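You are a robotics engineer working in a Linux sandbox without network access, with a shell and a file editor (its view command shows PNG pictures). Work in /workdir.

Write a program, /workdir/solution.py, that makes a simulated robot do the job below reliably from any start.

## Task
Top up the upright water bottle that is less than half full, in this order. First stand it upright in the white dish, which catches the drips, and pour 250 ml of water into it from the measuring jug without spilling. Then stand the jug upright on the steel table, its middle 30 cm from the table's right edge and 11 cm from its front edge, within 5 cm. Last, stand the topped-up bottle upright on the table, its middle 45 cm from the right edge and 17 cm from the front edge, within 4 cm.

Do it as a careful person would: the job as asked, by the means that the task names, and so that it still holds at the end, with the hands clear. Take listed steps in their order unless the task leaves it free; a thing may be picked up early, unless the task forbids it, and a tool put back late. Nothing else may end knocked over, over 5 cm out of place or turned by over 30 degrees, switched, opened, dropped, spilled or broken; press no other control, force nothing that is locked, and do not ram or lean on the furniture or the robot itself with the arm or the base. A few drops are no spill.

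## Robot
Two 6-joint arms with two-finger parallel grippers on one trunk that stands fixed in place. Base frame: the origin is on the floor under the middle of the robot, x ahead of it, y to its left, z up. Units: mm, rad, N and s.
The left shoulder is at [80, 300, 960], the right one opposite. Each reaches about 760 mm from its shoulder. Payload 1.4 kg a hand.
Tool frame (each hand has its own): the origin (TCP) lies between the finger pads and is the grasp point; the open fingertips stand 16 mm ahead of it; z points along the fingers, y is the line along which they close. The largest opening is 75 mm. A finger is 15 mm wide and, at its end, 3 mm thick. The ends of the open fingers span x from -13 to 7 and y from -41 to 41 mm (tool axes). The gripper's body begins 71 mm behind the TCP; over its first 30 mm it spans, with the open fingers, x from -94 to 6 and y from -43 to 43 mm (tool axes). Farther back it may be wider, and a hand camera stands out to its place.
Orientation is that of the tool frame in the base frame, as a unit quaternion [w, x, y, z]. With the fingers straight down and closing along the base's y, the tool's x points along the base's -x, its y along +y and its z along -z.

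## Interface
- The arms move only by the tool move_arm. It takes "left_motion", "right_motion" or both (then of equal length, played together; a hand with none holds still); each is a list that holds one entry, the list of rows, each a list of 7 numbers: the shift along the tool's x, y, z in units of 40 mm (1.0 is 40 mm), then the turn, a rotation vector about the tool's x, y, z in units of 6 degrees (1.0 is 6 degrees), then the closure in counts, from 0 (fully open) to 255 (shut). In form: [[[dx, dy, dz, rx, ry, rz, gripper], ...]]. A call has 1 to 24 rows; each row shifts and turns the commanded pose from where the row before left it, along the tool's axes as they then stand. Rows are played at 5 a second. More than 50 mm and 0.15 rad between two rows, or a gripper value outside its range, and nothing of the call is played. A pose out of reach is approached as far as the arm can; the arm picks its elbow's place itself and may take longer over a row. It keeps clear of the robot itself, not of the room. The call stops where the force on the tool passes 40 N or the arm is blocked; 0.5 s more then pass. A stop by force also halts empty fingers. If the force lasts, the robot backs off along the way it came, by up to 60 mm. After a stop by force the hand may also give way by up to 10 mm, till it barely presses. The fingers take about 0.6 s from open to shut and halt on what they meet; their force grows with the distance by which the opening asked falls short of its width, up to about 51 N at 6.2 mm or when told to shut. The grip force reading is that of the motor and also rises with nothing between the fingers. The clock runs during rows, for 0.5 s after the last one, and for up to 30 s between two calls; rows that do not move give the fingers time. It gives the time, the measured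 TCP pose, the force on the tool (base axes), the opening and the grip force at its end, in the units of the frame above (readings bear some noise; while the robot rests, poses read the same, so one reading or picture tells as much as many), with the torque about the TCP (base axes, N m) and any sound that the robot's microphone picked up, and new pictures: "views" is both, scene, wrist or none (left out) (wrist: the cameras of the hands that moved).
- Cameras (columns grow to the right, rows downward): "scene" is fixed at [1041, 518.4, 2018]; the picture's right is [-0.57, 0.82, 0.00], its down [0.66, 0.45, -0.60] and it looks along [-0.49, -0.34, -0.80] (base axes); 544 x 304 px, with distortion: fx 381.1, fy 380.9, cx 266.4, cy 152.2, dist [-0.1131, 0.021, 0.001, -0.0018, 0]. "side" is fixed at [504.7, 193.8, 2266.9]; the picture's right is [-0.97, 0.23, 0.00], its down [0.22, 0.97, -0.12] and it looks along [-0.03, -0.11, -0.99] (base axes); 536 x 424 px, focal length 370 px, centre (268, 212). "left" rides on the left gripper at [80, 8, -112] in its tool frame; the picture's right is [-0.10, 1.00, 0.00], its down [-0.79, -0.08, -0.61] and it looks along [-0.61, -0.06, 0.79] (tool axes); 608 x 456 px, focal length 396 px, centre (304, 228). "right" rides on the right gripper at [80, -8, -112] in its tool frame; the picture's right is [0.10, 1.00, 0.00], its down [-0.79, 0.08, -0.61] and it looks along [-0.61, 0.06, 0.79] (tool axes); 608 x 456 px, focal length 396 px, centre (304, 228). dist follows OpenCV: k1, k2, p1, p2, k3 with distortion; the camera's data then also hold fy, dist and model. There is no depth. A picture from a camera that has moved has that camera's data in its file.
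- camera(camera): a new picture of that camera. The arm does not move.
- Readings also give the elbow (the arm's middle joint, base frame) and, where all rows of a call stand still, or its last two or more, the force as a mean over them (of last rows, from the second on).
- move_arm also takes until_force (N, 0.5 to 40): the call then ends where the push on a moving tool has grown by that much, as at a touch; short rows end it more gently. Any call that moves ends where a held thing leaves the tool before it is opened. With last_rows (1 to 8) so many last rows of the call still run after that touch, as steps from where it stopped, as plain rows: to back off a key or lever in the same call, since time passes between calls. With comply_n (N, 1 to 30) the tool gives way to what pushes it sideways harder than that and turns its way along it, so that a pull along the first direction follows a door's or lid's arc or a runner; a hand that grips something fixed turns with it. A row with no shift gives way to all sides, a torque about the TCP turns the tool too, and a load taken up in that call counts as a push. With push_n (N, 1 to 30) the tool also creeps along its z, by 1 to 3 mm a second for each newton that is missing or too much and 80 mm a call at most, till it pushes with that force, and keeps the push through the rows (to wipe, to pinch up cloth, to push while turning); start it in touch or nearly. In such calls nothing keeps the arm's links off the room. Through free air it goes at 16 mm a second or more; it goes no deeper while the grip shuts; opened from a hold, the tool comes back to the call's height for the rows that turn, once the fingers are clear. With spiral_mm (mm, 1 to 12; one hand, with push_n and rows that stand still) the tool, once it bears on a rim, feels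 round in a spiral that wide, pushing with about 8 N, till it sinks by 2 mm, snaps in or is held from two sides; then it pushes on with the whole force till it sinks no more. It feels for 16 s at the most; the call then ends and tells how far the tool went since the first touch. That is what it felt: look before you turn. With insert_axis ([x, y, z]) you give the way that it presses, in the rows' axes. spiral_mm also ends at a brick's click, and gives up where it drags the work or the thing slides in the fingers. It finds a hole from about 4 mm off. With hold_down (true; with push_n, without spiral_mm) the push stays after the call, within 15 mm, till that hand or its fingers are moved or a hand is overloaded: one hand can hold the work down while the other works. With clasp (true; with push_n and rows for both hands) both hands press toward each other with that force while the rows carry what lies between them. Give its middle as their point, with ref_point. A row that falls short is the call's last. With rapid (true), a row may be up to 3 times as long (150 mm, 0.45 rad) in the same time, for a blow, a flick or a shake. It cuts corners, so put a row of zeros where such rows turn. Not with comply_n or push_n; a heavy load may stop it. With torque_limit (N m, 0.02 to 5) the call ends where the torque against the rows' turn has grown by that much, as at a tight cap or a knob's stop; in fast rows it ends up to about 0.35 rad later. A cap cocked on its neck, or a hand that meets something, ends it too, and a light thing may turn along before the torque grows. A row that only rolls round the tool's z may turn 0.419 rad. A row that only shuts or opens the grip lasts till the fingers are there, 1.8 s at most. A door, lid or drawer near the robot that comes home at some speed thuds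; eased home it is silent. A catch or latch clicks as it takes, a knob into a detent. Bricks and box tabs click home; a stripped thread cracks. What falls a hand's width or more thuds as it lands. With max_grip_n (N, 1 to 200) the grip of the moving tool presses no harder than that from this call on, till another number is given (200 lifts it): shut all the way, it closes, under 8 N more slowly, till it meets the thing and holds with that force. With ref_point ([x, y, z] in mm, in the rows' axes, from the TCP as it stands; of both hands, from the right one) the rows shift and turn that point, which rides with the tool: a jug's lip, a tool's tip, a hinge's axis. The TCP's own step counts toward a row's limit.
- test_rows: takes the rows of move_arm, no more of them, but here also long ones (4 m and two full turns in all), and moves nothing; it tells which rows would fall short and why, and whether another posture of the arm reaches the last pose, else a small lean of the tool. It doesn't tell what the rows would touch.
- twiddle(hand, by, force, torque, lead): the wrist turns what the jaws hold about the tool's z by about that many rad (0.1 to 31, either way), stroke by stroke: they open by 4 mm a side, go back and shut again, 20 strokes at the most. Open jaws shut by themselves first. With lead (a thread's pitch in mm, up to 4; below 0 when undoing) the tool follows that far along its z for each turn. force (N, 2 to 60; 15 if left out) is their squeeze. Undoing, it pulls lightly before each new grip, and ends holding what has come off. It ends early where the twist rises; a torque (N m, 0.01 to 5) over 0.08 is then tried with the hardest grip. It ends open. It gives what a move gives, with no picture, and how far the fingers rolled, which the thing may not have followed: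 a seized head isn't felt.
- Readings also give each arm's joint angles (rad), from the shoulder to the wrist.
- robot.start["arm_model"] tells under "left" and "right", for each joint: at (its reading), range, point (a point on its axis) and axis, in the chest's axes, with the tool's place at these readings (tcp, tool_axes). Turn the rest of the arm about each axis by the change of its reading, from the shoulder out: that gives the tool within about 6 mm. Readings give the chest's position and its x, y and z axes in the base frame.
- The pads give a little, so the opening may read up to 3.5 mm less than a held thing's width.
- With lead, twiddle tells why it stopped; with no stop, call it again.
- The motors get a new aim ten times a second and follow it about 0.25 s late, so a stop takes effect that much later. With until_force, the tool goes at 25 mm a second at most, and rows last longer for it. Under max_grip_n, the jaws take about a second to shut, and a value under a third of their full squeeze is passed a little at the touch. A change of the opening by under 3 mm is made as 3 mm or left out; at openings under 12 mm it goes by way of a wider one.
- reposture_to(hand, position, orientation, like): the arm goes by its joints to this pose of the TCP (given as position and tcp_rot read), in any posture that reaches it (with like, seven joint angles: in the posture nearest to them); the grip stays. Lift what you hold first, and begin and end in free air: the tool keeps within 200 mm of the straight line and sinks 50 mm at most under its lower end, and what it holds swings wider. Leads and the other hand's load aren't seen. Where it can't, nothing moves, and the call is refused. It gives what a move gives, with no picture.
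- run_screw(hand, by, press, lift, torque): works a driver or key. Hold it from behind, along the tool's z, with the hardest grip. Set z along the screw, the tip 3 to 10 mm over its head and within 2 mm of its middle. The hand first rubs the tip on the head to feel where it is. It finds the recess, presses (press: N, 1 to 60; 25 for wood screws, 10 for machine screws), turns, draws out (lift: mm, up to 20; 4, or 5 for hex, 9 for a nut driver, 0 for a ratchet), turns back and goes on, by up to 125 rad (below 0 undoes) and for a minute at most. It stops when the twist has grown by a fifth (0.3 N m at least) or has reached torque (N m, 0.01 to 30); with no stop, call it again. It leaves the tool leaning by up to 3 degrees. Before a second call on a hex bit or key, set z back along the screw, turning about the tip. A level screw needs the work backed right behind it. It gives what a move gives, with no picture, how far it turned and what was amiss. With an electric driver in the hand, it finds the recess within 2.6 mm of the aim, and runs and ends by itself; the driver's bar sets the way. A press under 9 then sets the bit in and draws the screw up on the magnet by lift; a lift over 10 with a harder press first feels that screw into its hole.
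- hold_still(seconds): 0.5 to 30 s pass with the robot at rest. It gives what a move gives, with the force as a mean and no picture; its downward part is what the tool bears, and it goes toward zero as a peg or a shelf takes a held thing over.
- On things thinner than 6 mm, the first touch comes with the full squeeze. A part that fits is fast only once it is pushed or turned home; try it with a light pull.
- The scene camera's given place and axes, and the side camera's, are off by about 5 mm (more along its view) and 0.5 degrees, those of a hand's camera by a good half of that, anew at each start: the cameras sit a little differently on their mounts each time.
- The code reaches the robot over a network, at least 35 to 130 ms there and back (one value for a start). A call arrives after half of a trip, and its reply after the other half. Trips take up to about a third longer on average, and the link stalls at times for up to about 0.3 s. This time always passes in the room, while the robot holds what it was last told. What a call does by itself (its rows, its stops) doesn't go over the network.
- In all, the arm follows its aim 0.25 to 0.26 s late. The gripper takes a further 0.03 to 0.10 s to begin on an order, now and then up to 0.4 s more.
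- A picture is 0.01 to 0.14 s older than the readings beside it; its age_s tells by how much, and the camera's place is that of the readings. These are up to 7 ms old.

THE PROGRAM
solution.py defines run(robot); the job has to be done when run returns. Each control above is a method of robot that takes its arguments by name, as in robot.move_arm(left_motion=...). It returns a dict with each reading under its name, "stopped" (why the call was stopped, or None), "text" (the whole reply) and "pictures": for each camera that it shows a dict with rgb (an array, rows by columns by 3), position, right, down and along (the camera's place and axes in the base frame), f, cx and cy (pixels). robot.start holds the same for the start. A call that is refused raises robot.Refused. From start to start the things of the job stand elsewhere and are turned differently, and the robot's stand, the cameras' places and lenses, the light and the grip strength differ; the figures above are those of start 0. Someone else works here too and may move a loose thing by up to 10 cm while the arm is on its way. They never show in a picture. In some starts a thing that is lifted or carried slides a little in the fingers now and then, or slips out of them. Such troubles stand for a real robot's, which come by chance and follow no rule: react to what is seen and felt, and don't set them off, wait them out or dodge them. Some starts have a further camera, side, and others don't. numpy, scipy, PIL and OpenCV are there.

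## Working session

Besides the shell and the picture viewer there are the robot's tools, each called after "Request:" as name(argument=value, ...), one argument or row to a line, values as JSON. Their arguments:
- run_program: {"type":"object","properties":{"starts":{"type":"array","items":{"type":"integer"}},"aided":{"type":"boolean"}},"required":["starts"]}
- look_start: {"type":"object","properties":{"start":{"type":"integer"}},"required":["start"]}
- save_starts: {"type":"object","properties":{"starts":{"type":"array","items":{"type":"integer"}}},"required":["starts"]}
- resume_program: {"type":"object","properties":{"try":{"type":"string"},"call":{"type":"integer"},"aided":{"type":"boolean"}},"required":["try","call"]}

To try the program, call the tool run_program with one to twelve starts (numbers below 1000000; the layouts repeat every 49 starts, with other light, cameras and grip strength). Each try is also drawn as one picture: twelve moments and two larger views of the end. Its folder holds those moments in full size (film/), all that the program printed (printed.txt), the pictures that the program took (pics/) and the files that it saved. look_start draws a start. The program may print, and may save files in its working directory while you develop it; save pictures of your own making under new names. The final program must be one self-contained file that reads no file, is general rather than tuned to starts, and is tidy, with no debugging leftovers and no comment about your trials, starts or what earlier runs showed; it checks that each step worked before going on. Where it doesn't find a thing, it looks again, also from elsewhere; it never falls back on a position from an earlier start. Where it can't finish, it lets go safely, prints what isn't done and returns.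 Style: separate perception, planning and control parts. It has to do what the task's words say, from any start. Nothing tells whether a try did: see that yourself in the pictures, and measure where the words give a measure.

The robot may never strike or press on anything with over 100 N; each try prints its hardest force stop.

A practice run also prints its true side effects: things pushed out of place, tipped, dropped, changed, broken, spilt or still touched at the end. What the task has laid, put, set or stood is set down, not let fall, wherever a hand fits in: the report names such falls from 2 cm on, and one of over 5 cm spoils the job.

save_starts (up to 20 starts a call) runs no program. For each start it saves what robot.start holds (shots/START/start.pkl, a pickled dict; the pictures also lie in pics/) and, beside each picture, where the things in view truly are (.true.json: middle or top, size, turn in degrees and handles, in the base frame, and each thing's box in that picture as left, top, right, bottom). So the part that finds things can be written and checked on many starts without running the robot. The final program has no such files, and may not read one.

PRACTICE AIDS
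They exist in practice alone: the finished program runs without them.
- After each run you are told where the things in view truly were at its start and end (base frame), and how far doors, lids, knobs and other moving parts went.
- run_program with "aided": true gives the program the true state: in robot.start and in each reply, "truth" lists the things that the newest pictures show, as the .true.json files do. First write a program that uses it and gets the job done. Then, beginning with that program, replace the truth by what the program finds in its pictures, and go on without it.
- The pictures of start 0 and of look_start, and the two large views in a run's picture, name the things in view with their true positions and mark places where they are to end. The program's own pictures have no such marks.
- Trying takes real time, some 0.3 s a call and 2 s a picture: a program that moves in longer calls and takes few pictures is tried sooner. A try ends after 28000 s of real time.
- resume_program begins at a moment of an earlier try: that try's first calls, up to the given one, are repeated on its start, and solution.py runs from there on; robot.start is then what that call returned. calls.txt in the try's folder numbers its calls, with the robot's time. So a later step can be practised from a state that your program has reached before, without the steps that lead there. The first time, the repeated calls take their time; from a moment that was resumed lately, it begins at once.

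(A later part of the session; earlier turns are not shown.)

View /workdir/v/a.png

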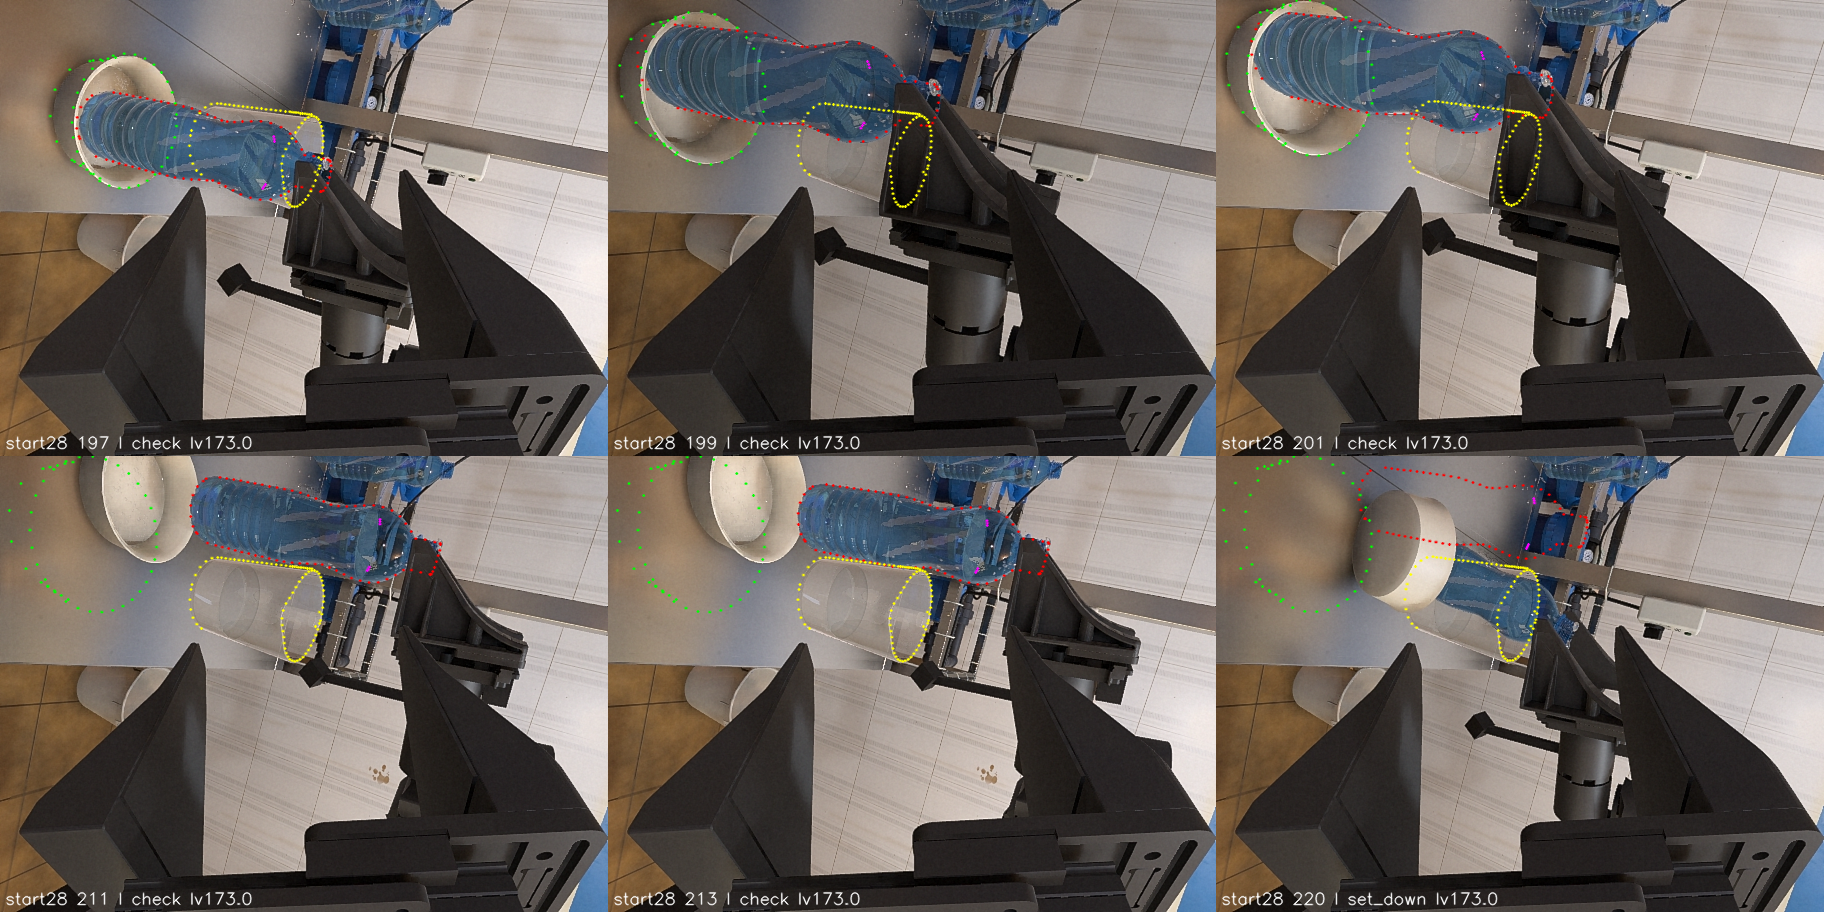

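```bash
cd /workdir; ls; wc -l src/*; cat build.sh; cat wd.py
```

```text
__pycache__
build.sh
cal1.pkl
cal1.py
cal2.py
cal3.py
cal4.py
cal5.pkl
cal5.py
cal6.py
cal7.py
ctl0.py
ctl1.py
ctl2.py
dev.py
devlog.py
e1.py
e2.py
e3.py
ed.py
ex1.py
ex2.py
ex3.py
ex4.py
ex5.py
ex6.py
ex7.py
ex8.py
kin.py
mock.py
mock0.py
mock2.py
mont.py
old
par.pkl
pics
rec.py
ref16.pkl
runs
shots
solution.py
src
start0
summ.py
t1.py
t10.py
t11.py
t12.py
t13.py
t14.py
t15.py
t16.py
t17.py
t18.py
t19.py
t2.py
t20.py
t21.py
t22.py
t23.py
t24.py
t25.py
t26.py
t27.py
t28.py
t3.py
t4.py
t5.py
t6.py
t7.py
t8.py
t9.py
v
wd.py
yawc.pkl
    27 src/00_head.py
   199 src/10_geometry.py
   221 src/20_shapes.py
   288 src/30_edges.py
   218 src/50_world.py
   204 src/55_lookout.py
   372 src/60_plan.py
   120 src/70_arm.py
   160 src/80_skills.py
   124 src/85_pour.py
   231 src/90_job.py
  2164 total
#!/bin/bash
# ./build.sh [extra dev files]  -> solution.py ; with no args the final file
cd /workdir
if [ $# -eq 0 ]; then cat src/*.py > solution.py; else cat wd.py src/*.py "$@" > solution.py; fi
python3 -m py_compile solution.py && wc -l solution.py
import signal
def _timeout(*_): raise SystemExit('watchdog')
signal.signal(signal.SIGALRM,_timeout); signal.alarm(7800)
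```

```bash
cd /workdir; cat src/00_head.py src/10_geometry.py src/20_shapes.py
```

```text
"""Tops up the part-filled water bottle with 250 ml from the measuring jug.

Perception fits the contours of the dish, the bottle, the jug and the table to the pictures of
the hand cameras, and one filter estimates their places together with the errors of both arms.
Planning picks views, grips, places and routes from that estimate. Control moves the soft arms,
pours by the water level seen in the bottle, and checks each step before it takes the next.
Units: mm, rad, N, s and ml.
"""
from collections import namedtuple

import cv2
import numpy as np
from scipy.linalg import block_diag
from scipy.spatial.transform import Rotation

HANDS = ("left", "right")
AMOUNT = 250.0
JUG_GOAL, JUG_LEEWAY = np.array([110.0, 300.0, 0.0]), 50.0  # from the table's front right corner
BOTTLE_GOAL, BOTTLE_LEEWAY = np.array([170.0, 450.0, 0.0]), 40.0
DISH_LEEWAY = 50.0
RANDOM = np.random.default_rng(0)


class Setback(Exception):
    """A step did not work out; the job looks again and plans anew."""


# ======================================================================================
# Geometry (poses are 4 by 4 frames, or arrays of them)
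# ======================================================================================

rad = np.radians
UP = np.array([0.0, 0.0, 1.0])


def norm(v):
    return np.sqrt(np.einsum("...c,...c->...", v, v))


def unit(v):
    v = np.asarray(v, float)
    return v / (norm(v)[..., None] + 1e-12)


def wrap(angle):
    return (angle + np.pi) % (2 * np.pi) - np.pi


def heading(angle):
    return np.stack([np.cos(angle), np.sin(angle), np.zeros(np.shape(angle))], -1)


def bearing(v):
    return np.arctan2(v[..., 1], v[..., 0])


def skew(v):
    return np.cross(np.eye(3), np.asarray(v)[..., None, :])


def rotation(vector):
    angle = norm(np.asarray(vector, float))[..., None, None]
    cross = skew(unit(vector))
    return np.eye(3) + np.sin(angle) * cross + (1 - np.cos(angle)) * cross @ cross


def nearest_rotation(matrix):
    u, _, vt = np.linalg.svd(matrix)
    return u @ vt


def pose(position=(0, 0, 0), axes=np.eye(3)):
    result = np.zeros(np.broadcast_shapes(np.shape(position)[:-1], np.shape(axes)[:-2]) + (4, 4))
    result[..., :3, :3], result[..., :3, 3], result[..., 3, 3] = axes, position, 1
    return result


def origin(frame):
    return frame[..., :3, 3]


def inverse(frame):
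    back = frame[..., :3, :3].swapaxes(-1, -2)
    return pose(-(back @ frame[..., :3, 3:])[..., 0], back)


def apply(frame, points):
    points = np.asarray(points, float)
    moved = np.atleast_2d(points) @ frame[..., :3, :3].swapaxes(-1, -2) + frame[..., None, :3, 3]
    return moved[..., 0, :] if points.ndim == 1 else moved


def shifted(frame, shift):
    return pose(origin(frame) + shift, frame[..., :3, :3])


def nudged(frame, step):
    """The frame after a shift (3 numbers) and a turn (3 numbers) along its own axes."""
    return frame @ pose(step[..., :3], rotation(step[..., 3:]))


def step_between(a, b):
    """The step for which nudged(a, step) is b."""
    change = inverse(a) @ b
    turn = Rotation.from_matrix(change[..., :3, :3].reshape(-1, 3, 3)).as_rotvec()
    return np.concatenate([origin(change), turn.reshape(origin(change).shape)], -1)


def line_between(a, b, count):
    """So many poses on the straight way from a to b, without a itself."""
    shares = np.arange(1, count + 1)[:, None] / count
    return nudged(a[..., None, :, :], step_between(a, b)[..., None, :] * shares)


def adjoint(frame):
    """Turns a small step along the frame's own axes into one along the outer axes."""
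    axes = frame[:3, :3]
    return np.block([[axes, skew(origin(frame)) @ axes], [np.zeros((3, 3)), axes]])


def standing(position, yaw=0.0):
    return pose(position, rotation(np.multiply.outer(yaw, UP)))


def yaw_of(frame):
    return bearing(frame[..., :3, 0])


def tilt_of(frame):
    return np.arccos(np.clip(frame[..., 2, 2], -1, 1))


def apart(a, b):
    """The level distance between two points."""
    return norm((a - b)[..., :2])


def tool_pose(position, azimuth, pitch):
    """A tool that points toward the azimuth, dips by the pitch and closes level."""
    return standing(position, azimuth) @ pose(axes=rotation(np.multiply.outer(pitch + np.pi / 2, (0, 1, 0))))


def combinations(*choices):
    """For each list of choices, its value in every combination with the others."""
    return [grid.ravel() for grid in np.meshgrid(*choices, indexing="ij")]


def lattice(xs, ys, zs=(0,)):
    return np.stack(combinations(xs, ys, zs), 1).astype(float)


def circle(radius, height, count):
    """Points of a level circle, with their outward directions."""
    outward = heading(np.arange(count) * 2 * np.pi / count)
    return outward * radius + UP * height, outward


def resampled(line, spacing):
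    """Evenly spaced points of a polyline, with its directions there."""
    line = np.asarray(line, float)
    length = np.r_[0, np.cumsum(norm(np.diff(line, axis=0)))]
    at = np.linspace(0, length[-1], int(length[-1] / spacing) + 2)
    points = np.stack([np.interp(at, length, column) for column in line.T], 1)
    return points, unit(np.gradient(points, axis=0))


class Chain:
    """The joints of one arm. A posture is six joint angles."""
    JOINTS = [0, 1, 3, 4, 5, 6]
    STIFFNESS = np.array([80, 80, 80, 10, 10, 10]) * 1e3  # N mm for each rad
    LEAST_ELBOW = 0.5

    def __init__(self, model, chest):
        def column(key):
            return np.array(model[key], float)[self.JOINTS]

        self.zero = column("at")
        self.low, self.high = column("range").T
        self.low[2] = self.LEAST_ELBOW - 0.06
        self.points, self.axes = apply(chest, column("point")), unit(column("axis") @ chest[:3, :3].T)
        self.tool = chest @ pose(model["tcp"], nearest_rotation(np.transpose(model["tool_axes"])))
        self.screws = np.zeros((6, 4, 4))
        self.screws[:, :3, :3], self.screws[:, :3, 3] = skew(self.axes), np.cross(self.points, self.axes)

    def forward(self, posture):
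        """The tool's pose, and a point and the direction of each joint's axis."""
        angles = (posture - self.zero)[..., None, None]
        moves = np.eye(4) + np.sin(angles) * self.screws + (1 - np.cos(angles)) * (self.screws @ self.screws)
        for k in range(1, 6):
            moves[..., k, :, :] = moves[..., k - 1, :, :] @ moves[..., k, :, :]
        turns = moves[..., :3, :3]
        return (moves[..., 5, :, :] @ self.tool, (turns @ self.points[..., None])[..., 0] + origin(moves),
                (turns @ self.axes[..., None])[..., 0])

    def solve(self, tools):
        """The postures for these tool poses, joint ranges aside, and by how much they miss."""
        posture = np.broadcast_to([0, 0.4, 1.5, 0.2, np.pi / 2, 0], tools.shape[:-2] + (6,)).copy()
        wrist = apply(tools, (-43, 0, -200))
        turn = bearing(wrist - self.points[0]) - bearing(self.points[3] - self.points[0])
        posture[..., 0] = self.zero[0] + turn * self.axes[0, 2]
        for count in range(12):
            tool, points, axes = self.forward(posture)
            twist = np.cross(tool[..., :3, :3], tools[..., :3, :3], axis=-2).sum(-1) / 2
            error = np.concatenate([origin(tools) - origin(tool), 200 * twist], -1)
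            if norm(error).max() < 0.02:
                break
            rows = np.concatenate([np.cross(axes, origin(tool)[..., None, :] - points), 200 * axes], -1)
            rows[..., 2, :] *= (posture[..., 2:3] > self.LEAST_ELBOW) | (count < 8)
            step = np.linalg.solve(rows @ rows.swapaxes(-1, -2) + 25 * np.eye(6), rows @ error[..., None])[..., 0]
            posture += step / np.maximum(np.abs(step).max(-1, keepdims=True) / 0.6, 1)
            posture[..., 2] = np.maximum(posture[..., 2], self.LEAST_ELBOW)
        return posture, norm(error)

    def margin(self, posture):
        """How far a posture is from the joints' limits, and from having the wrist over the shoulder."""
        links = np.diff(self.points[:4], axis=0) @ (heading(self.zero[0]) + 1j * UP)
        bends = np.cumsum((posture - self.zero)[..., :3] * (0, 1, 1), -1)
        reach = (links * np.exp(-1j * bends)).real.sum(-1)
        return np.minimum(np.minimum(posture - self.low, self.high - posture).min(-1), (reach - 60) / 400)

    def sag(self, posture, centre):
        """How far each joint gives way to 1 N that hangs at this point of the tool."""
        tool, points, axes = self.forward(posture)
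        return np.cross(axes, origin(tool @ pose(centre))[..., None, :] - points)[..., 2] / self.STIFFNESS


# ======================================================================================
# Perception: the shapes of the things (origin in the middle of the foot, z up)
# ======================================================================================

EDGE, BRIGHT, BLUE, RIDGE, GLINT = range(5)  # how a contour shows in a picture


def labelled(points, normals, kind):
    """A contour: its points, their outward normals across the line of sight, and their kinds."""
    return points, normals, np.full(len(points), kind)


def curve_contour(eye, points, directions, outward, kind):
    normals = unit(np.cross(points - eye, directions))
    normals *= np.where((normals * outward).sum(1) < 0, -1, 1)[:, None]
    return labelled(points, normals, kind)


def ring_contour(eye, radius, height, count, kind):
    points, outward = circle(radius, height, count)
    return curve_contour(eye, points, np.cross(UP, outward), outward, kind)


def joined(*contours):
    return [np.concatenate(column) for column in zip(*contours)]


def chosen(contour, keep):
    return [column[keep] for column in contour]


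class Solid:
    """A body of revolution, given by (radius, height) pairs from the foot up."""
    HULL = ()  # upright cylinders (x, radius, bottom, top) that enclose the whole thing
    BLUENESS = (-0.6, 0.35)  # the range of log(blue / red) in its middle
    ROUND = True

    def __init__(self, profile, spacing):
        self.samples, directions = resampled(profile, spacing)
        self.slopes = -directions[:, 0] / np.maximum(directions[:, 1], 1e-3)
        self.axis = np.outer(np.linspace(0.1, 0.85, 12) * profile[-1][1], UP)
        self.skin = np.concatenate([circle(radius, height, radius // 7 + 1)[0] + (x, 0, 0)
                                    for x, radius, bottom, top in self.HULL
                                    for height in np.linspace(bottom, top, (top - bottom) // 70 + 2)])

    def radius_at(self, height):
        return np.interp(height, self.samples[:, 1], self.samples[:, 0], left=-99, right=-99)

    def distance(self, points):
        x, radius, bottom, top = np.transpose(self.HULL)
        beside = np.hypot(points[..., :1] - x, points[..., 1:2]) - radius
        beyond = np.maximum(bottom - points[..., 2:], points[..., 2:] - top)
        return box_distance(np.stack([beside, beyond], -1)).min(-1)

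    def covers(self, eye, points, margin, in_front=True):
        """Whether the lines of sight to the points pass through the body."""
        rays = points - eye
        radii, heights = self.samples.T
        rise = np.where(np.abs(rays[:, 2:]) < 1e-6, 1e-6, rays[:, 2:])
        nearest = -(rays[:, :2] @ eye[:2])[:, None] / (rays[:, :2] ** 2).sum(1, keepdims=True)
        reach = np.c_[(heights - eye[2]) / rise, nearest]
        limits = np.c_[np.broadcast_to(radii, (len(rays), len(radii))), self.radius_at(eye[2] + nearest * rise)]
        inside = (norm(eye[:2] + reach[..., None] * rays[:, None, :2]) < limits + margin) & (reach > 0)
        return (inside & (reach < 1) if in_front else inside).any(1)

    def silhouette(self, eye, kind):
        radii, heights = self.samples.T
        cosine = (radii - self.slopes * (eye[2] - heights)) / max(norm(eye[:2]), 1e-3)
        keep = np.tile(np.abs(cosine) < 1, 2)
        half = np.arccos(np.clip(cosine, -1, 1))
        outward = heading(bearing(eye) + np.r_[half, -half])[:, :2]
        points = np.c_[outward * np.tile(radii, 2)[:, None], np.tile(heights, 2)][keep]
        return labelled(points, unit(np.c_[outward, np.tile(self.slopes, 2)])[keep], kind)

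    def outer(self, eye, *contours):
        """Those contour points that stand against the background."""
        contour = joined(*contours)
        return chosen(contour, ~self.covers(eye, contour[0], -0.4, in_front=False))


def box_distance(excess):
    """The signed distance to a box, from how far a point lies outside it along each axis."""
    return norm(np.maximum(excess, 0)) + np.minimum(excess.max(-1), 0)


class Dish(Solid):
    HULL = [(0, 61, 0, 41)]
    FLOOR = np.array([0.0, 0.0, 4.0])
    SLACK = 22.0  # between its wall and a bottle in its middle

    def __init__(self):
        super().__init__([(50.7, 0), (58.5, 38)], 5)

    def contours(self, eye):
        return joined(ring_contour(eye, 61.2, 40, 64, BRIGHT),
                      self.outer(eye, self.silhouette(eye, EDGE), ring_contour(eye, 50.7, 0, 28, EDGE)))


class Bottle(Solid):
    HULL = [(0, 32, 0, 195), (0, 16, 195, 233)]
    BLUENESS = (0.05, 3)
    MOUTH = np.array([0.0, 0.0, 232.5])
    WALL, EMPTY_WEIGHT = 1.5, 0.25

    def __init__(self):
        super().__init__([(28.3, 1.5), (31.7, 6.5), (31.9, 48), (31.6, 86), (31.2, 98), (29.6, 110),
                          (27.6, 122), (25.4, 134), (26.5, 146), (29.1, 158), (31.4, 170), (31.3, 182),
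                          (28.5, 192), (22.5, 200), (17.6, 206), (12.2, 211), (12.9, 220), (12.6, 232)], 4)
        self.levels = np.arange(3.0, 232.0)
        self.volumes = np.cumsum(np.pi * (self.radius_at(self.levels) - self.WALL) ** 2) / 1000

    def volume(self, level):
        return np.interp(level, self.levels, self.volumes)

    def level(self, volume):
        return np.interp(volume, self.volumes, self.levels)

    def contours(self, eye):
        return self.outer(eye, self.silhouette(eye, BLUE), ring_contour(eye, 28.3, 1.2, 36, BLUE),
                          ring_contour(eye, 12.6, 232.5, 32, BLUE))


class BareJug(Solid):
    """The jug without its spout and handle, for as long as their direction is unknown."""
    HULL = [(0, 105, 0, 145)]
    HEIGHT, SLANT, SPOUT = 144.8, 0.0675, 0.0

    def __init__(self):
        super().__init__([(50.6, 1.7), (59.9, 139.3)], 7)
        angles = np.linspace(-np.pi, np.pi, 361)
        spout = self.SPOUT * np.exp(-np.abs(angles / 0.3) ** 1.93)
        rim = heading(angles) * (58.6 + spout)[:, None] + UP * self.HEIGHT
        self.rim, self.front_rim = resampled(rim, 4.5), resampled(rim[160:201], 4.5)
        heights = np.r_[8:112:7, 112:143:3][:, None]
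        radii = 50.5 + self.SLANT * heights + spout * np.clip((heights - 122) / 22.8, 0, 1) ** 1.2
        self.wall = heading(angles) * radii[..., None] + UP * heights[..., None]
        self.wall_normals = unit(np.cross(np.gradient(self.wall, axis=1), np.gradient(self.wall, axis=0)))

    def contours(self, eye):
        points, directions = self.rim
        rim = curve_contour(eye, points, directions, points * (1, 1, 0), RIDGE)
        facing = (self.wall_normals * (self.wall - eye)).sum(-1)
        grazed = np.nonzero(facing[:, 1:] * facing[:, :-1] < 0)
        return joined(rim, self.outer(eye, labelled(self.wall[grazed], self.wall_normals[grazed], EDGE),
                                      ring_contour(eye, 50.6, 1.7, 48, EDGE)))


class Jug(BareJug):
    """x points to the spout; the handle's bar stands on the other side."""
    HULL = [(0, 56, 0, 75), (0, 60, 75, 145), (60, 11, 125, 145), (-93, 12, 28, 136), (-72, 12, 122, 137)]
    SPOUT, EMPTY_WEIGHT, ROUND = 11.6, 1.0, False
    MIDDLE = np.array([-8.0, 0.0, 0.0])
    LIP = np.array([70.3, 0.0, BareJug.HEIGHT])
    FRONT = np.array([LIP, (58.7, 0, 122), (50.6, 0, 0)])  # the wall under the lip

    def __init__(self):
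        super().__init__()
        self.bar = resampled([(-60, 0, 129.6), (-84.5, 0, 131), (-93, 0, 127.4), (-96.4, 0, 119), (-93, 0, 32)], 5)
        self.tilts = rad(np.arange(0, 96, 2))
        self.capacities = np.array([self._capacity(tilt) for tilt in self.tilts])

    def _capacity(self, tilt):
        x, z, _ = lattice(np.arange(-59, 60, 2), np.arange(5, 145, 2)).T
        widths = 2 * np.sqrt(np.maximum((47.4 + self.SLANT * z) ** 2 - x ** 2, 0))
        depths = (self.LIP[2] - z) * np.cos(tilt) - (self.LIP[0] - x) * np.sin(tilt)
        return (widths * np.clip(depths / 2 + 0.5, 0, 1)).sum() * 4 / 1000

    def capacity(self, tilt):
        """How much it holds at this tilt."""
        return np.interp(tilt, self.tilts, self.capacities)

    def brimming_tilt(self, volume):
        return np.interp(-volume, -self.capacities, self.tilts)

    def bar_sides(self, eye):
        """The bar's middle line, the direction across it as seen, and the way to its contour."""
        points, directions = self.bar
        across = unit(np.cross(points - eye, directions))
        axes = np.array([5.6, 11.3, 5.6])
        return points, across, axes ** 2 * across / norm(axes * across)[..., None]

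    def contours(self, eye):
        points, across, reach = self.bar_sides(eye)
        bar = joined(labelled(points + reach, across, EDGE), labelled(points - reach, -across, EDGE))
        return joined(super().contours(eye), chosen(bar, ~self.covers(eye, bar[0], 1)))


class TableTop:
    """The origin is the front right corner. The front edge and a seam near the right edge glint."""
    ROUND = False

    def __init__(self, width):
        lines = [((0, 0), (0, width), GLINT), ((0, 38), (250, 38), GLINT), ((0, 0), (210, 0), EDGE)]
        self.lines = [(*resampled(np.c_[(start, end), (0, 0)], 6), kind) for start, end, kind in lines]

    def contours(self, eye):
        return joined(*(curve_contour(eye, points, directions, np.cross(directions, UP), kind)
                        for points, directions, kind in self.lines))


class Balls:
    """An arm, as far as it hides things."""

    def __init__(self, centres, radii):
        self.centres, self.radii = centres, radii

    def covers(self, eye, points, margin):
        return (self.sight_gaps(eye, points) < margin).any(-1)

    def sight_gaps(self, eye, points):
        """By how much each line of sight misses each ball."""
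        rays, centres = (points - eye)[..., None, :], self.centres - eye[..., None, :]
        shares = np.clip((rays * centres).sum(-1) / norm(rays) ** 2, 0, 1)
        return norm(rays * shares[..., None] - centres) - self.radii


TABLE, CORNER = TableTop(1200), TableTop(250)
DISH, BOTTLE, JUG, BARE_JUG = Dish(), Bottle(), Jug(), BareJug()
WATER_WEIGHT = 0.00981  # N for each ml
```

```bash
cd /workdir; cat src/30_edges.py
```

```text
# ======================================================================================
# Perception: pictures, and the fit of a shape's contours to their edges
# ======================================================================================

# The own gripper in the left hand's picture, wide open and shut (the right one is mirrored).
FINGERS_OPEN = np.array([
    [(197, 188), (158, 238), (36, 350), (25, 378), (100, 456), (207, 456), (208, 205)],
    [(403, 170), (447, 218), (557, 303), (603, 380), (560, 456), (432, 456), (397, 200)]])
FINGERS_SHUT = np.array([
    [(299, 178), (275, 228), (197, 335), (186, 362), (170, 456), (315, 456), (305, 195)],
    [(305, 178), (335, 226), (418, 318), (440, 372), (520, 456), (315, 456), (300, 195)]])
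RACK = np.array([(110, 424), (305, 418), (305, 366), (590, 348), (560, 456), (110, 456)])
RACK_SHUT = np.array([(90, 412), (175, 378), (450, 356), (525, 395), (525, 456), (90, 456)])


class Picture:
    """One camera picture with its lens, the pixels not hidden by the hand, and its edges."""

    def __init__(self, name, data, opening=75.0, scale=1.0):
        self.name = name
        self.frame = pose(data["position"], nearest_rotation(np.c_[data["right"], data["down"], data["along"]]))
        self.focal = np.array([data["f"], data.get("fy", data["f"])]) * scale
        self.centre = np.array([data["cx"], data["cy"]]) * scale - 0.5
        self.distortion = data.get("dist")
        self.rgb = cv2.resize(np.asarray(data["rgb"], np.uint8), None, fx=scale, fy=scale, interpolation=cv2.INTER_AREA)
        self.log = np.log(cv2.GaussianBlur(self.rgb.astype(np.float32), (0, 0), 0.8) + 20)
        self.clear = self._clear_pixels(opening)
        self._maps = {}

    def _clear_pixels(self, opening):
        hidden = np.zeros((456, 608), np.uint8)
        share = np.clip(opening / 75, 0, 1)
        for part in [*(FINGERS_OPEN * share + FINGERS_SHUT * (1 - share)), RACK * share + RACK_SHUT * (1 - share)]:
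            cv2.fillPoly(hidden, [np.int32(part)], 1)
        hidden = cv2.flip(hidden, 1) if self.name == "right" else hidden
        hidden = cv2.dilate(hidden, cv2.getStructuringElement(cv2.MORPH_ELLIPSE, (27, 27)))
        hidden = cv2.resize(hidden, self.rgb.shape[1::-1], interpolation=cv2.INTER_NEAREST)
        hidden[:3], hidden[-3:], hidden[:, :3], hidden[:, -3:] = 1, 1, 1, 1
        return hidden == 0

    def pixels(self, points):
        """Where points, given in the camera's frame, show."""
        xy = points[..., :2] / np.maximum(points[..., 2:], 1.0)
        if self.distortion is not None:
            k1, k2, p1, p2, k3 = self.distortion
            x, y = xy[..., 0], xy[..., 1]
            r2 = np.minimum(x * x + y * y, 1.5)
            scale = 1 + r2 * (k1 + r2 * (k2 + r2 * k3))
            xy = np.stack([x * scale + 2 * p1 * x * y + p2 * (r2 + 2 * x * x),
                           y * scale + 2 * p2 * x * y + p1 * (r2 + 2 * y * y)], -1)
        return xy * self.focal + self.centre

    def lookup(self, image, pixels):
        """The nearest pixel's value; the border's for what lies outside."""
        rows, columns = self.clear.shape
        return image[..., np.clip(np.rint(pixels[..., 1]), 0, rows - 1).astype(int),
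                     np.clip(np.rint(pixels[..., 0]), 0, columns - 1).astype(int)]

    def sees(self, points, blockers=()):
        """Which points show. blockers are (solid, pose in the camera's frame) pairs."""
        seen = (points[..., 2] > 30) & self.lookup(self.clear, self.pixels(points))
        for solid, frame in blockers:
            back = inverse(frame)
            seen &= ~solid.covers(origin(back), apply(back, points.reshape(-1, 3)), margin=3).reshape(seen.shape)
        return seen

    def depth_in_view(self, points):
        """How many pixels the points show inside the clear part of the picture (below 0 outside)."""
        if "depth" not in self._maps:
            inner, outer = (cv2.distanceTransform(np.uint8(mask), cv2.DIST_L2, 3) for mask in (self.clear, ~self.clear))
            self._maps["depth"] = inner - outer
        pixels = self.pixels(points)
        beyond = norm(pixels - np.clip(pixels, 0, self.clear.shape[::-1]))
        return np.maximum(self.lookup(self._maps["depth"], pixels) - beyond, -1000) - 1000 * (points[..., 2] < 30)

    def sample(self, pixels):
        """Log colours at sub-pixel places (an array of rows by columns by 2)."""
        pixels = np.ascontiguousarray(np.clip(pixels, -9999, 9999), np.float32)
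        return cv2.remap(self.log, pixels, None, cv2.INTER_LINEAR, borderMode=cv2.BORDER_REPLICATE)

    def strength(self, kinds, pixels, normals, offsets):
        """Evidence (0 to 1) for each contour point at each offset along its outward normal."""
        along = normals[:, ::-1] * (1, -1)
        line = pixels[:, None] + offsets[:, None] * normals[:, None]

        def band(across):
            places = line + across * normals[:, None]
            return [self.sample(places + side * along[:, None]) for side in (-2, 0, 2)]

        def mean(across):
            return sum(band(across)) / 3

        before, middle, after = band(0)
        middle = (before + middle + after) / 3
        return edge_evidence(kinds[:, None], mean(-1) - mean(1), (after - before) / 2,
                             middle - mean(-2.5), middle - mean(2.5))

    def coarse_map(self, kind, sector):
        """Evidence near each pixel for a contour whose normal lies in one of 16 sectors."""
        sector %= 16 if kind in (BRIGHT, BLUE) else 8
        if (kind, sector) not in self._maps:
            normal = heading(sector * np.pi / 8)[:2]
            along = normal[::-1] * (1, -1)

            def moved(image, by):
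                return cv2.warpAffine(image, np.c_[np.eye(2), -by], image.shape[1::-1],
                                      borderMode=cv2.BORDER_REPLICATE)

            before, after = moved(self.log, -2 * along), moved(self.log, 2 * along)
            mean = (before + self.log + after) / 3
            sides = [mean - moved(mean, side * normal) for side in (-2.5, 2.5)] if kind >= RIDGE else [0, 0]
            evidence = edge_evidence(kind, moved(mean, -normal) - moved(mean, normal),
                                     (after - before) / 2, *sides)
            evidence = cv2.GaussianBlur(cv2.dilate(evidence, np.ones((3, 3))), (0, 0), 1.2)
            evidence -= 0.7 * cv2.blur(evidence, (21, 21))
            self._maps[kind, sector] = np.where(self.clear, evidence, 0.04).astype(np.float16)
        return self._maps[kind, sector]


def edge_evidence(kinds, fall, drift, over_inside, over_outside):
    """Rates colour changes across (fall) and along (drift) a contour, by the contour's kind."""
    def size(change):
        return np.sqrt(np.einsum("...c,...c->...", change, change) / 3)

    def light(change):
        return (change[..., 0] + change[..., 1] + change[..., 2]) / 3

    rules = {
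        EDGE: lambda: size(fall) / 0.05,
        BRIGHT: lambda: light(fall) / 0.10,
        BLUE: lambda: np.maximum(fall[..., 2] - fall[..., 0], 0) / 0.14 + size(fall) / 0.16,
        RIDGE: lambda: np.minimum(light(over_inside), light(over_outside)) / 0.035,
        GLINT: lambda: (np.abs(light(over_inside + over_outside)) - np.abs(light(over_inside - over_outside))
                        + 2 * size(drift)) / 0.2,
    }
    value = sum((kinds == kind) * rules[kind]() for kind in np.unique(kinds).tolist())
    value = np.maximum(value - size(drift) / 0.12, 0).astype(np.float32)
    return value / (1 + value)


class Outline:
    """The visible contour points of a shape in a picture, and how they move with its pose."""

    def __init__(self, picture, shape, frame, blockers=()):
        """frame is the shape's pose in the camera's frame."""
        points, normals, kinds = shape.contours(origin(inverse(frame)))
        seen = apply(frame, points)
        keep = picture.sees(seen, blockers)
        self.share = keep.mean() if len(keep) else 0.0
        points, self.kinds, seen = points[keep], kinds[keep], seen[keep]
        self.pixels = picture.pixels(seen)
        self.normals = unit((normals[keep] @ frame[:3, :3].T)[:, :2])
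        axes = np.broadcast_to(np.eye(3), (len(seen), 3, 3))
        motion = np.concatenate([axes, np.cross(axes, points[:, None])], 1) @ frame[:3, :3].T
        steps = np.array([0.1, 0.1, 0.1, 1e-3, 1e-3, 1e-3])[:, None]
        self.flow = (picture.pixels(seen[:, None] + motion * steps) - self.pixels[:, None]) / steps

    def coarse_scores(self, picture, steps):
        """How well the contours meet edges after each of these small steps of the pose."""
        pixels = self.pixels + np.einsum("hk,nkc->hnc", steps, self.flow)
        sectors = np.rint(np.arctan2(self.normals[:, 1], self.normals[:, 0]) * 8 / np.pi).astype(int) % 16
        total = np.zeros(len(steps))
        for kind, sector in set(zip(self.kinds.tolist(), sectors.tolist())):
            group = (self.kinds == kind) & (sectors == sector)
            total += picture.lookup(picture.coarse_map(kind, sector), pixels[:, group]).sum(1, dtype=float)
        return total / max(len(self.pixels), 1)

    def matches(self, picture, reach):
        """For each point: the offset (pixels) to the best edge within reach, and its evidence."""
        offsets = np.arange(-reach - 0.5, reach + 0.6, 0.5)
        evidence = picture.strength(self.kinds, self.pixels, self.normals, offsets)
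        inner = evidence[:, 1:-1]
        peaks = inner * (inner >= evidence[:, :-2]) * (inner >= evidence[:, 2:])
        best = 1 + np.argmax(peaks * np.exp(-0.5 * (offsets[1:-1] / reach) ** 2), 1)
        low, top, high = (evidence[np.arange(len(best)), best + k] for k in (-1, 0, 1))
        fine = np.clip(0.25 * (high - low) / np.maximum(2 * top - low - high, 1e-6), -0.25, 0.25)
        return offsets[best] + fine, peaks[np.arange(len(best)), best - 1]


Fit = namedtuple("Fit", "frame information pull score share surprise")
Fit.__doc__ = """A shape's fitted pose in the camera's frame. information and pull are the normal
equations of the edges alone, for a step from that pose; share tells how much of the contours is
in view, and surprise how many standard deviations the pose lies off the expected one."""


def refine_fit(picture, shape, expected, spread, step, blockers=(), reaches=(4, 3, 2, 1.5, 1.5)):
    """Draws a shape's contours onto the nearest edges, beginning a step off the expected pose."""
    prior = np.linalg.inv(spread)
    for reach in reaches:
        outline = Outline(picture, shape, nudged(expected, step), blockers)
        if len(outline.pixels) < 12:
            return None
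        offsets, evidence = outline.matches(picture, reach)
        rows = np.einsum("nkc,nc->nk", outline.flow, outline.normals)
        change = np.zeros(6)
        for _ in range(4):
            closeness = 1 / (1 + ((offsets - rows @ change) / (0.5 * reach)) ** 2) ** 2
            weights = evidence ** 2 * closeness * min(1.0, 100 / len(rows)) / 0.8 ** 2
            information = rows.T @ (rows * weights[:, None])
            pull = rows.T @ (weights * (offsets + rows @ step))
            change = np.linalg.solve(information + prior, pull) - step
        step = step + change
    beside = picture.strength(outline.kinds, outline.pixels, outline.normals, np.array([-8., -5., 5., 8.]))
    score = np.mean(evidence * np.sqrt(closeness)) - 0.7 * np.mean(beside)
    return Fit(nudged(expected, step), information, pull - information @ step, score, outline.share,
               np.sqrt(step @ prior @ step))


def fit_shape(picture, shape, expected, spread, blockers=(), tries=4):
    """The best fit of a shape near its expected pose (with covariance spread), or None."""
    outline = Outline(picture, shape, expected, blockers)
    if len(outline.pixels) < 12:
        return None
    root = np.linalg.cholesky(spread)
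    gain = np.einsum("nkc,kj->jnc", outline.flow, root).reshape(6, -1) / np.sqrt(len(outline.pixels))
    axes, sizes, _ = np.linalg.svd(gain, full_matrices=False)
    root = root @ axes

    def rate(draws):
        return outline.coarse_scores(picture, draws @ root.T) - 0.004 * (draws ** 2).sum(-1)

    draws = np.r_[np.zeros((1, 6)), RANDOM.normal(size=(int(np.clip(np.prod(1 + sizes[:3]) * 3, 100, 5000)), 6))]
    draws[:, :3] *= 1.3
    scores, seeds = rate(draws), []
    for _ in range(tries):
        best = draws[np.argmax(scores)]
        scores[norm((draws - best) * sizes) < 6] = -9
        for width in (3.0, 2.0, 1.5, 1.0):
            near = best + np.r_[np.zeros((1, 6)), RANDOM.normal(size=(80, 6)) * np.minimum(width / (sizes + 1e-9), 0.7)]
            best = near[np.argmax(rate(near))]
        if all(norm((best - seed) * sizes) > 1.5 for seed in seeds):
            seeds.append(best)
        if scores.max() == -9:
            break
    fits = [refine_fit(picture, shape, expected, spread, root @ seed, blockers) for seed in seeds]
    return max(filter(None, fits), key=lambda fit: fit.score - 0.004 * fit.surprise ** 2, default=None)


def scan(picture, shape, plane, low, high, blockers, count):
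    """The likeliest poses (in the camera's frame) of a shape that stands on a part of a plane."""
    tile, found = 60, []
    offsets = lattice(np.arange(-30, 30, 4), np.arange(-30, 30, 4), (-8, 0, 8))
    for middle in lattice(*(np.arange(low[k] + tile / 2, high[k] + tile / 2, tile) for k in (0, 1))):
        if picture.sees(apply(plane, middle + shape.skin)).mean() < 0.4:
            continue
        outline = Outline(picture, shape, plane @ pose(middle), blockers)
        scores = outline.coarse_scores(picture, np.c_[offsets, 0 * offsets]) * np.sqrt(outline.share)
        found.append((scores.max(), middle + offsets[np.argmax(scores)]))
    spots = []
    for _, spot in sorted(found, key=lambda entry: -entry[0]):
        if all(apart(spot, other) > 20 for other in spots):
            spots.append(spot)
    return [plane @ pose(spot) for spot in spots[:count]]


def tinted_share(picture, shape, frame, blockers):
    """How much of a shape's middle shows in the right colour."""
    points = apply(frame, shape.axis)
    colours = picture.sample(picture.pixels(points)[None])[0]
    blueness = colours[:, 2] - colours[:, 0]
    wrong = (blueness < shape.BLUENESS[0]) | (blueness > shape.BLUENESS[1])
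    return 1 - np.mean(wrong & picture.sees(points, blockers))


YAWS = rad(np.arange(0, 360, 3))


def yaw_votes(picture, frame, blockers):
    """For the jug turned by each of YAWS about the frame's z: the evidence that its handle shows as a
    pale band, and that its rim bulges to the spout."""
    frames = frame @ standing((0, 0, 0), YAWS)
    eyes = origin(inverse(frames))[:, None]
    points, _, reach = JUG.bar_sides(eyes)
    middles = picture.pixels(apply(frames, points))
    halves = picture.pixels(apply(frames, points + reach)) - middles
    inside = sum(picture.sample(middles + side * (halves - unit(halves))) for side in (-1, 0, 1)) / 3
    outside = np.maximum(*(picture.sample(middles + side * (halves + 2.5 * unit(halves))) for side in (-1, 1)))
    seen = picture.sees(apply(frames, points), [*blockers, (JUG, frame)])
    votes = (np.clip((inside - outside)[..., 0] / 0.1, -1, 1) * seen).mean(1)
    for shape, weight in ((JUG, 0.7), (BARE_JUG, -0.7)):
        points, directions = shape.front_rim
        normals = unit((np.cross(points - eyes, directions) @ frames[:, :3, :3].swapaxes(1, 2))[..., :2]).reshape(-1, 2)
        points = apply(frames, points).reshape(-1, 3)
        ridges = picture.strength(np.full(len(points), RIDGE), picture.pixels(points), normals, np.arange(-1.0, 2))
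        votes += weight * (ridges.max(1) * picture.sees(points, blockers)).reshape(len(YAWS), -1).mean(1)
    return votes
```

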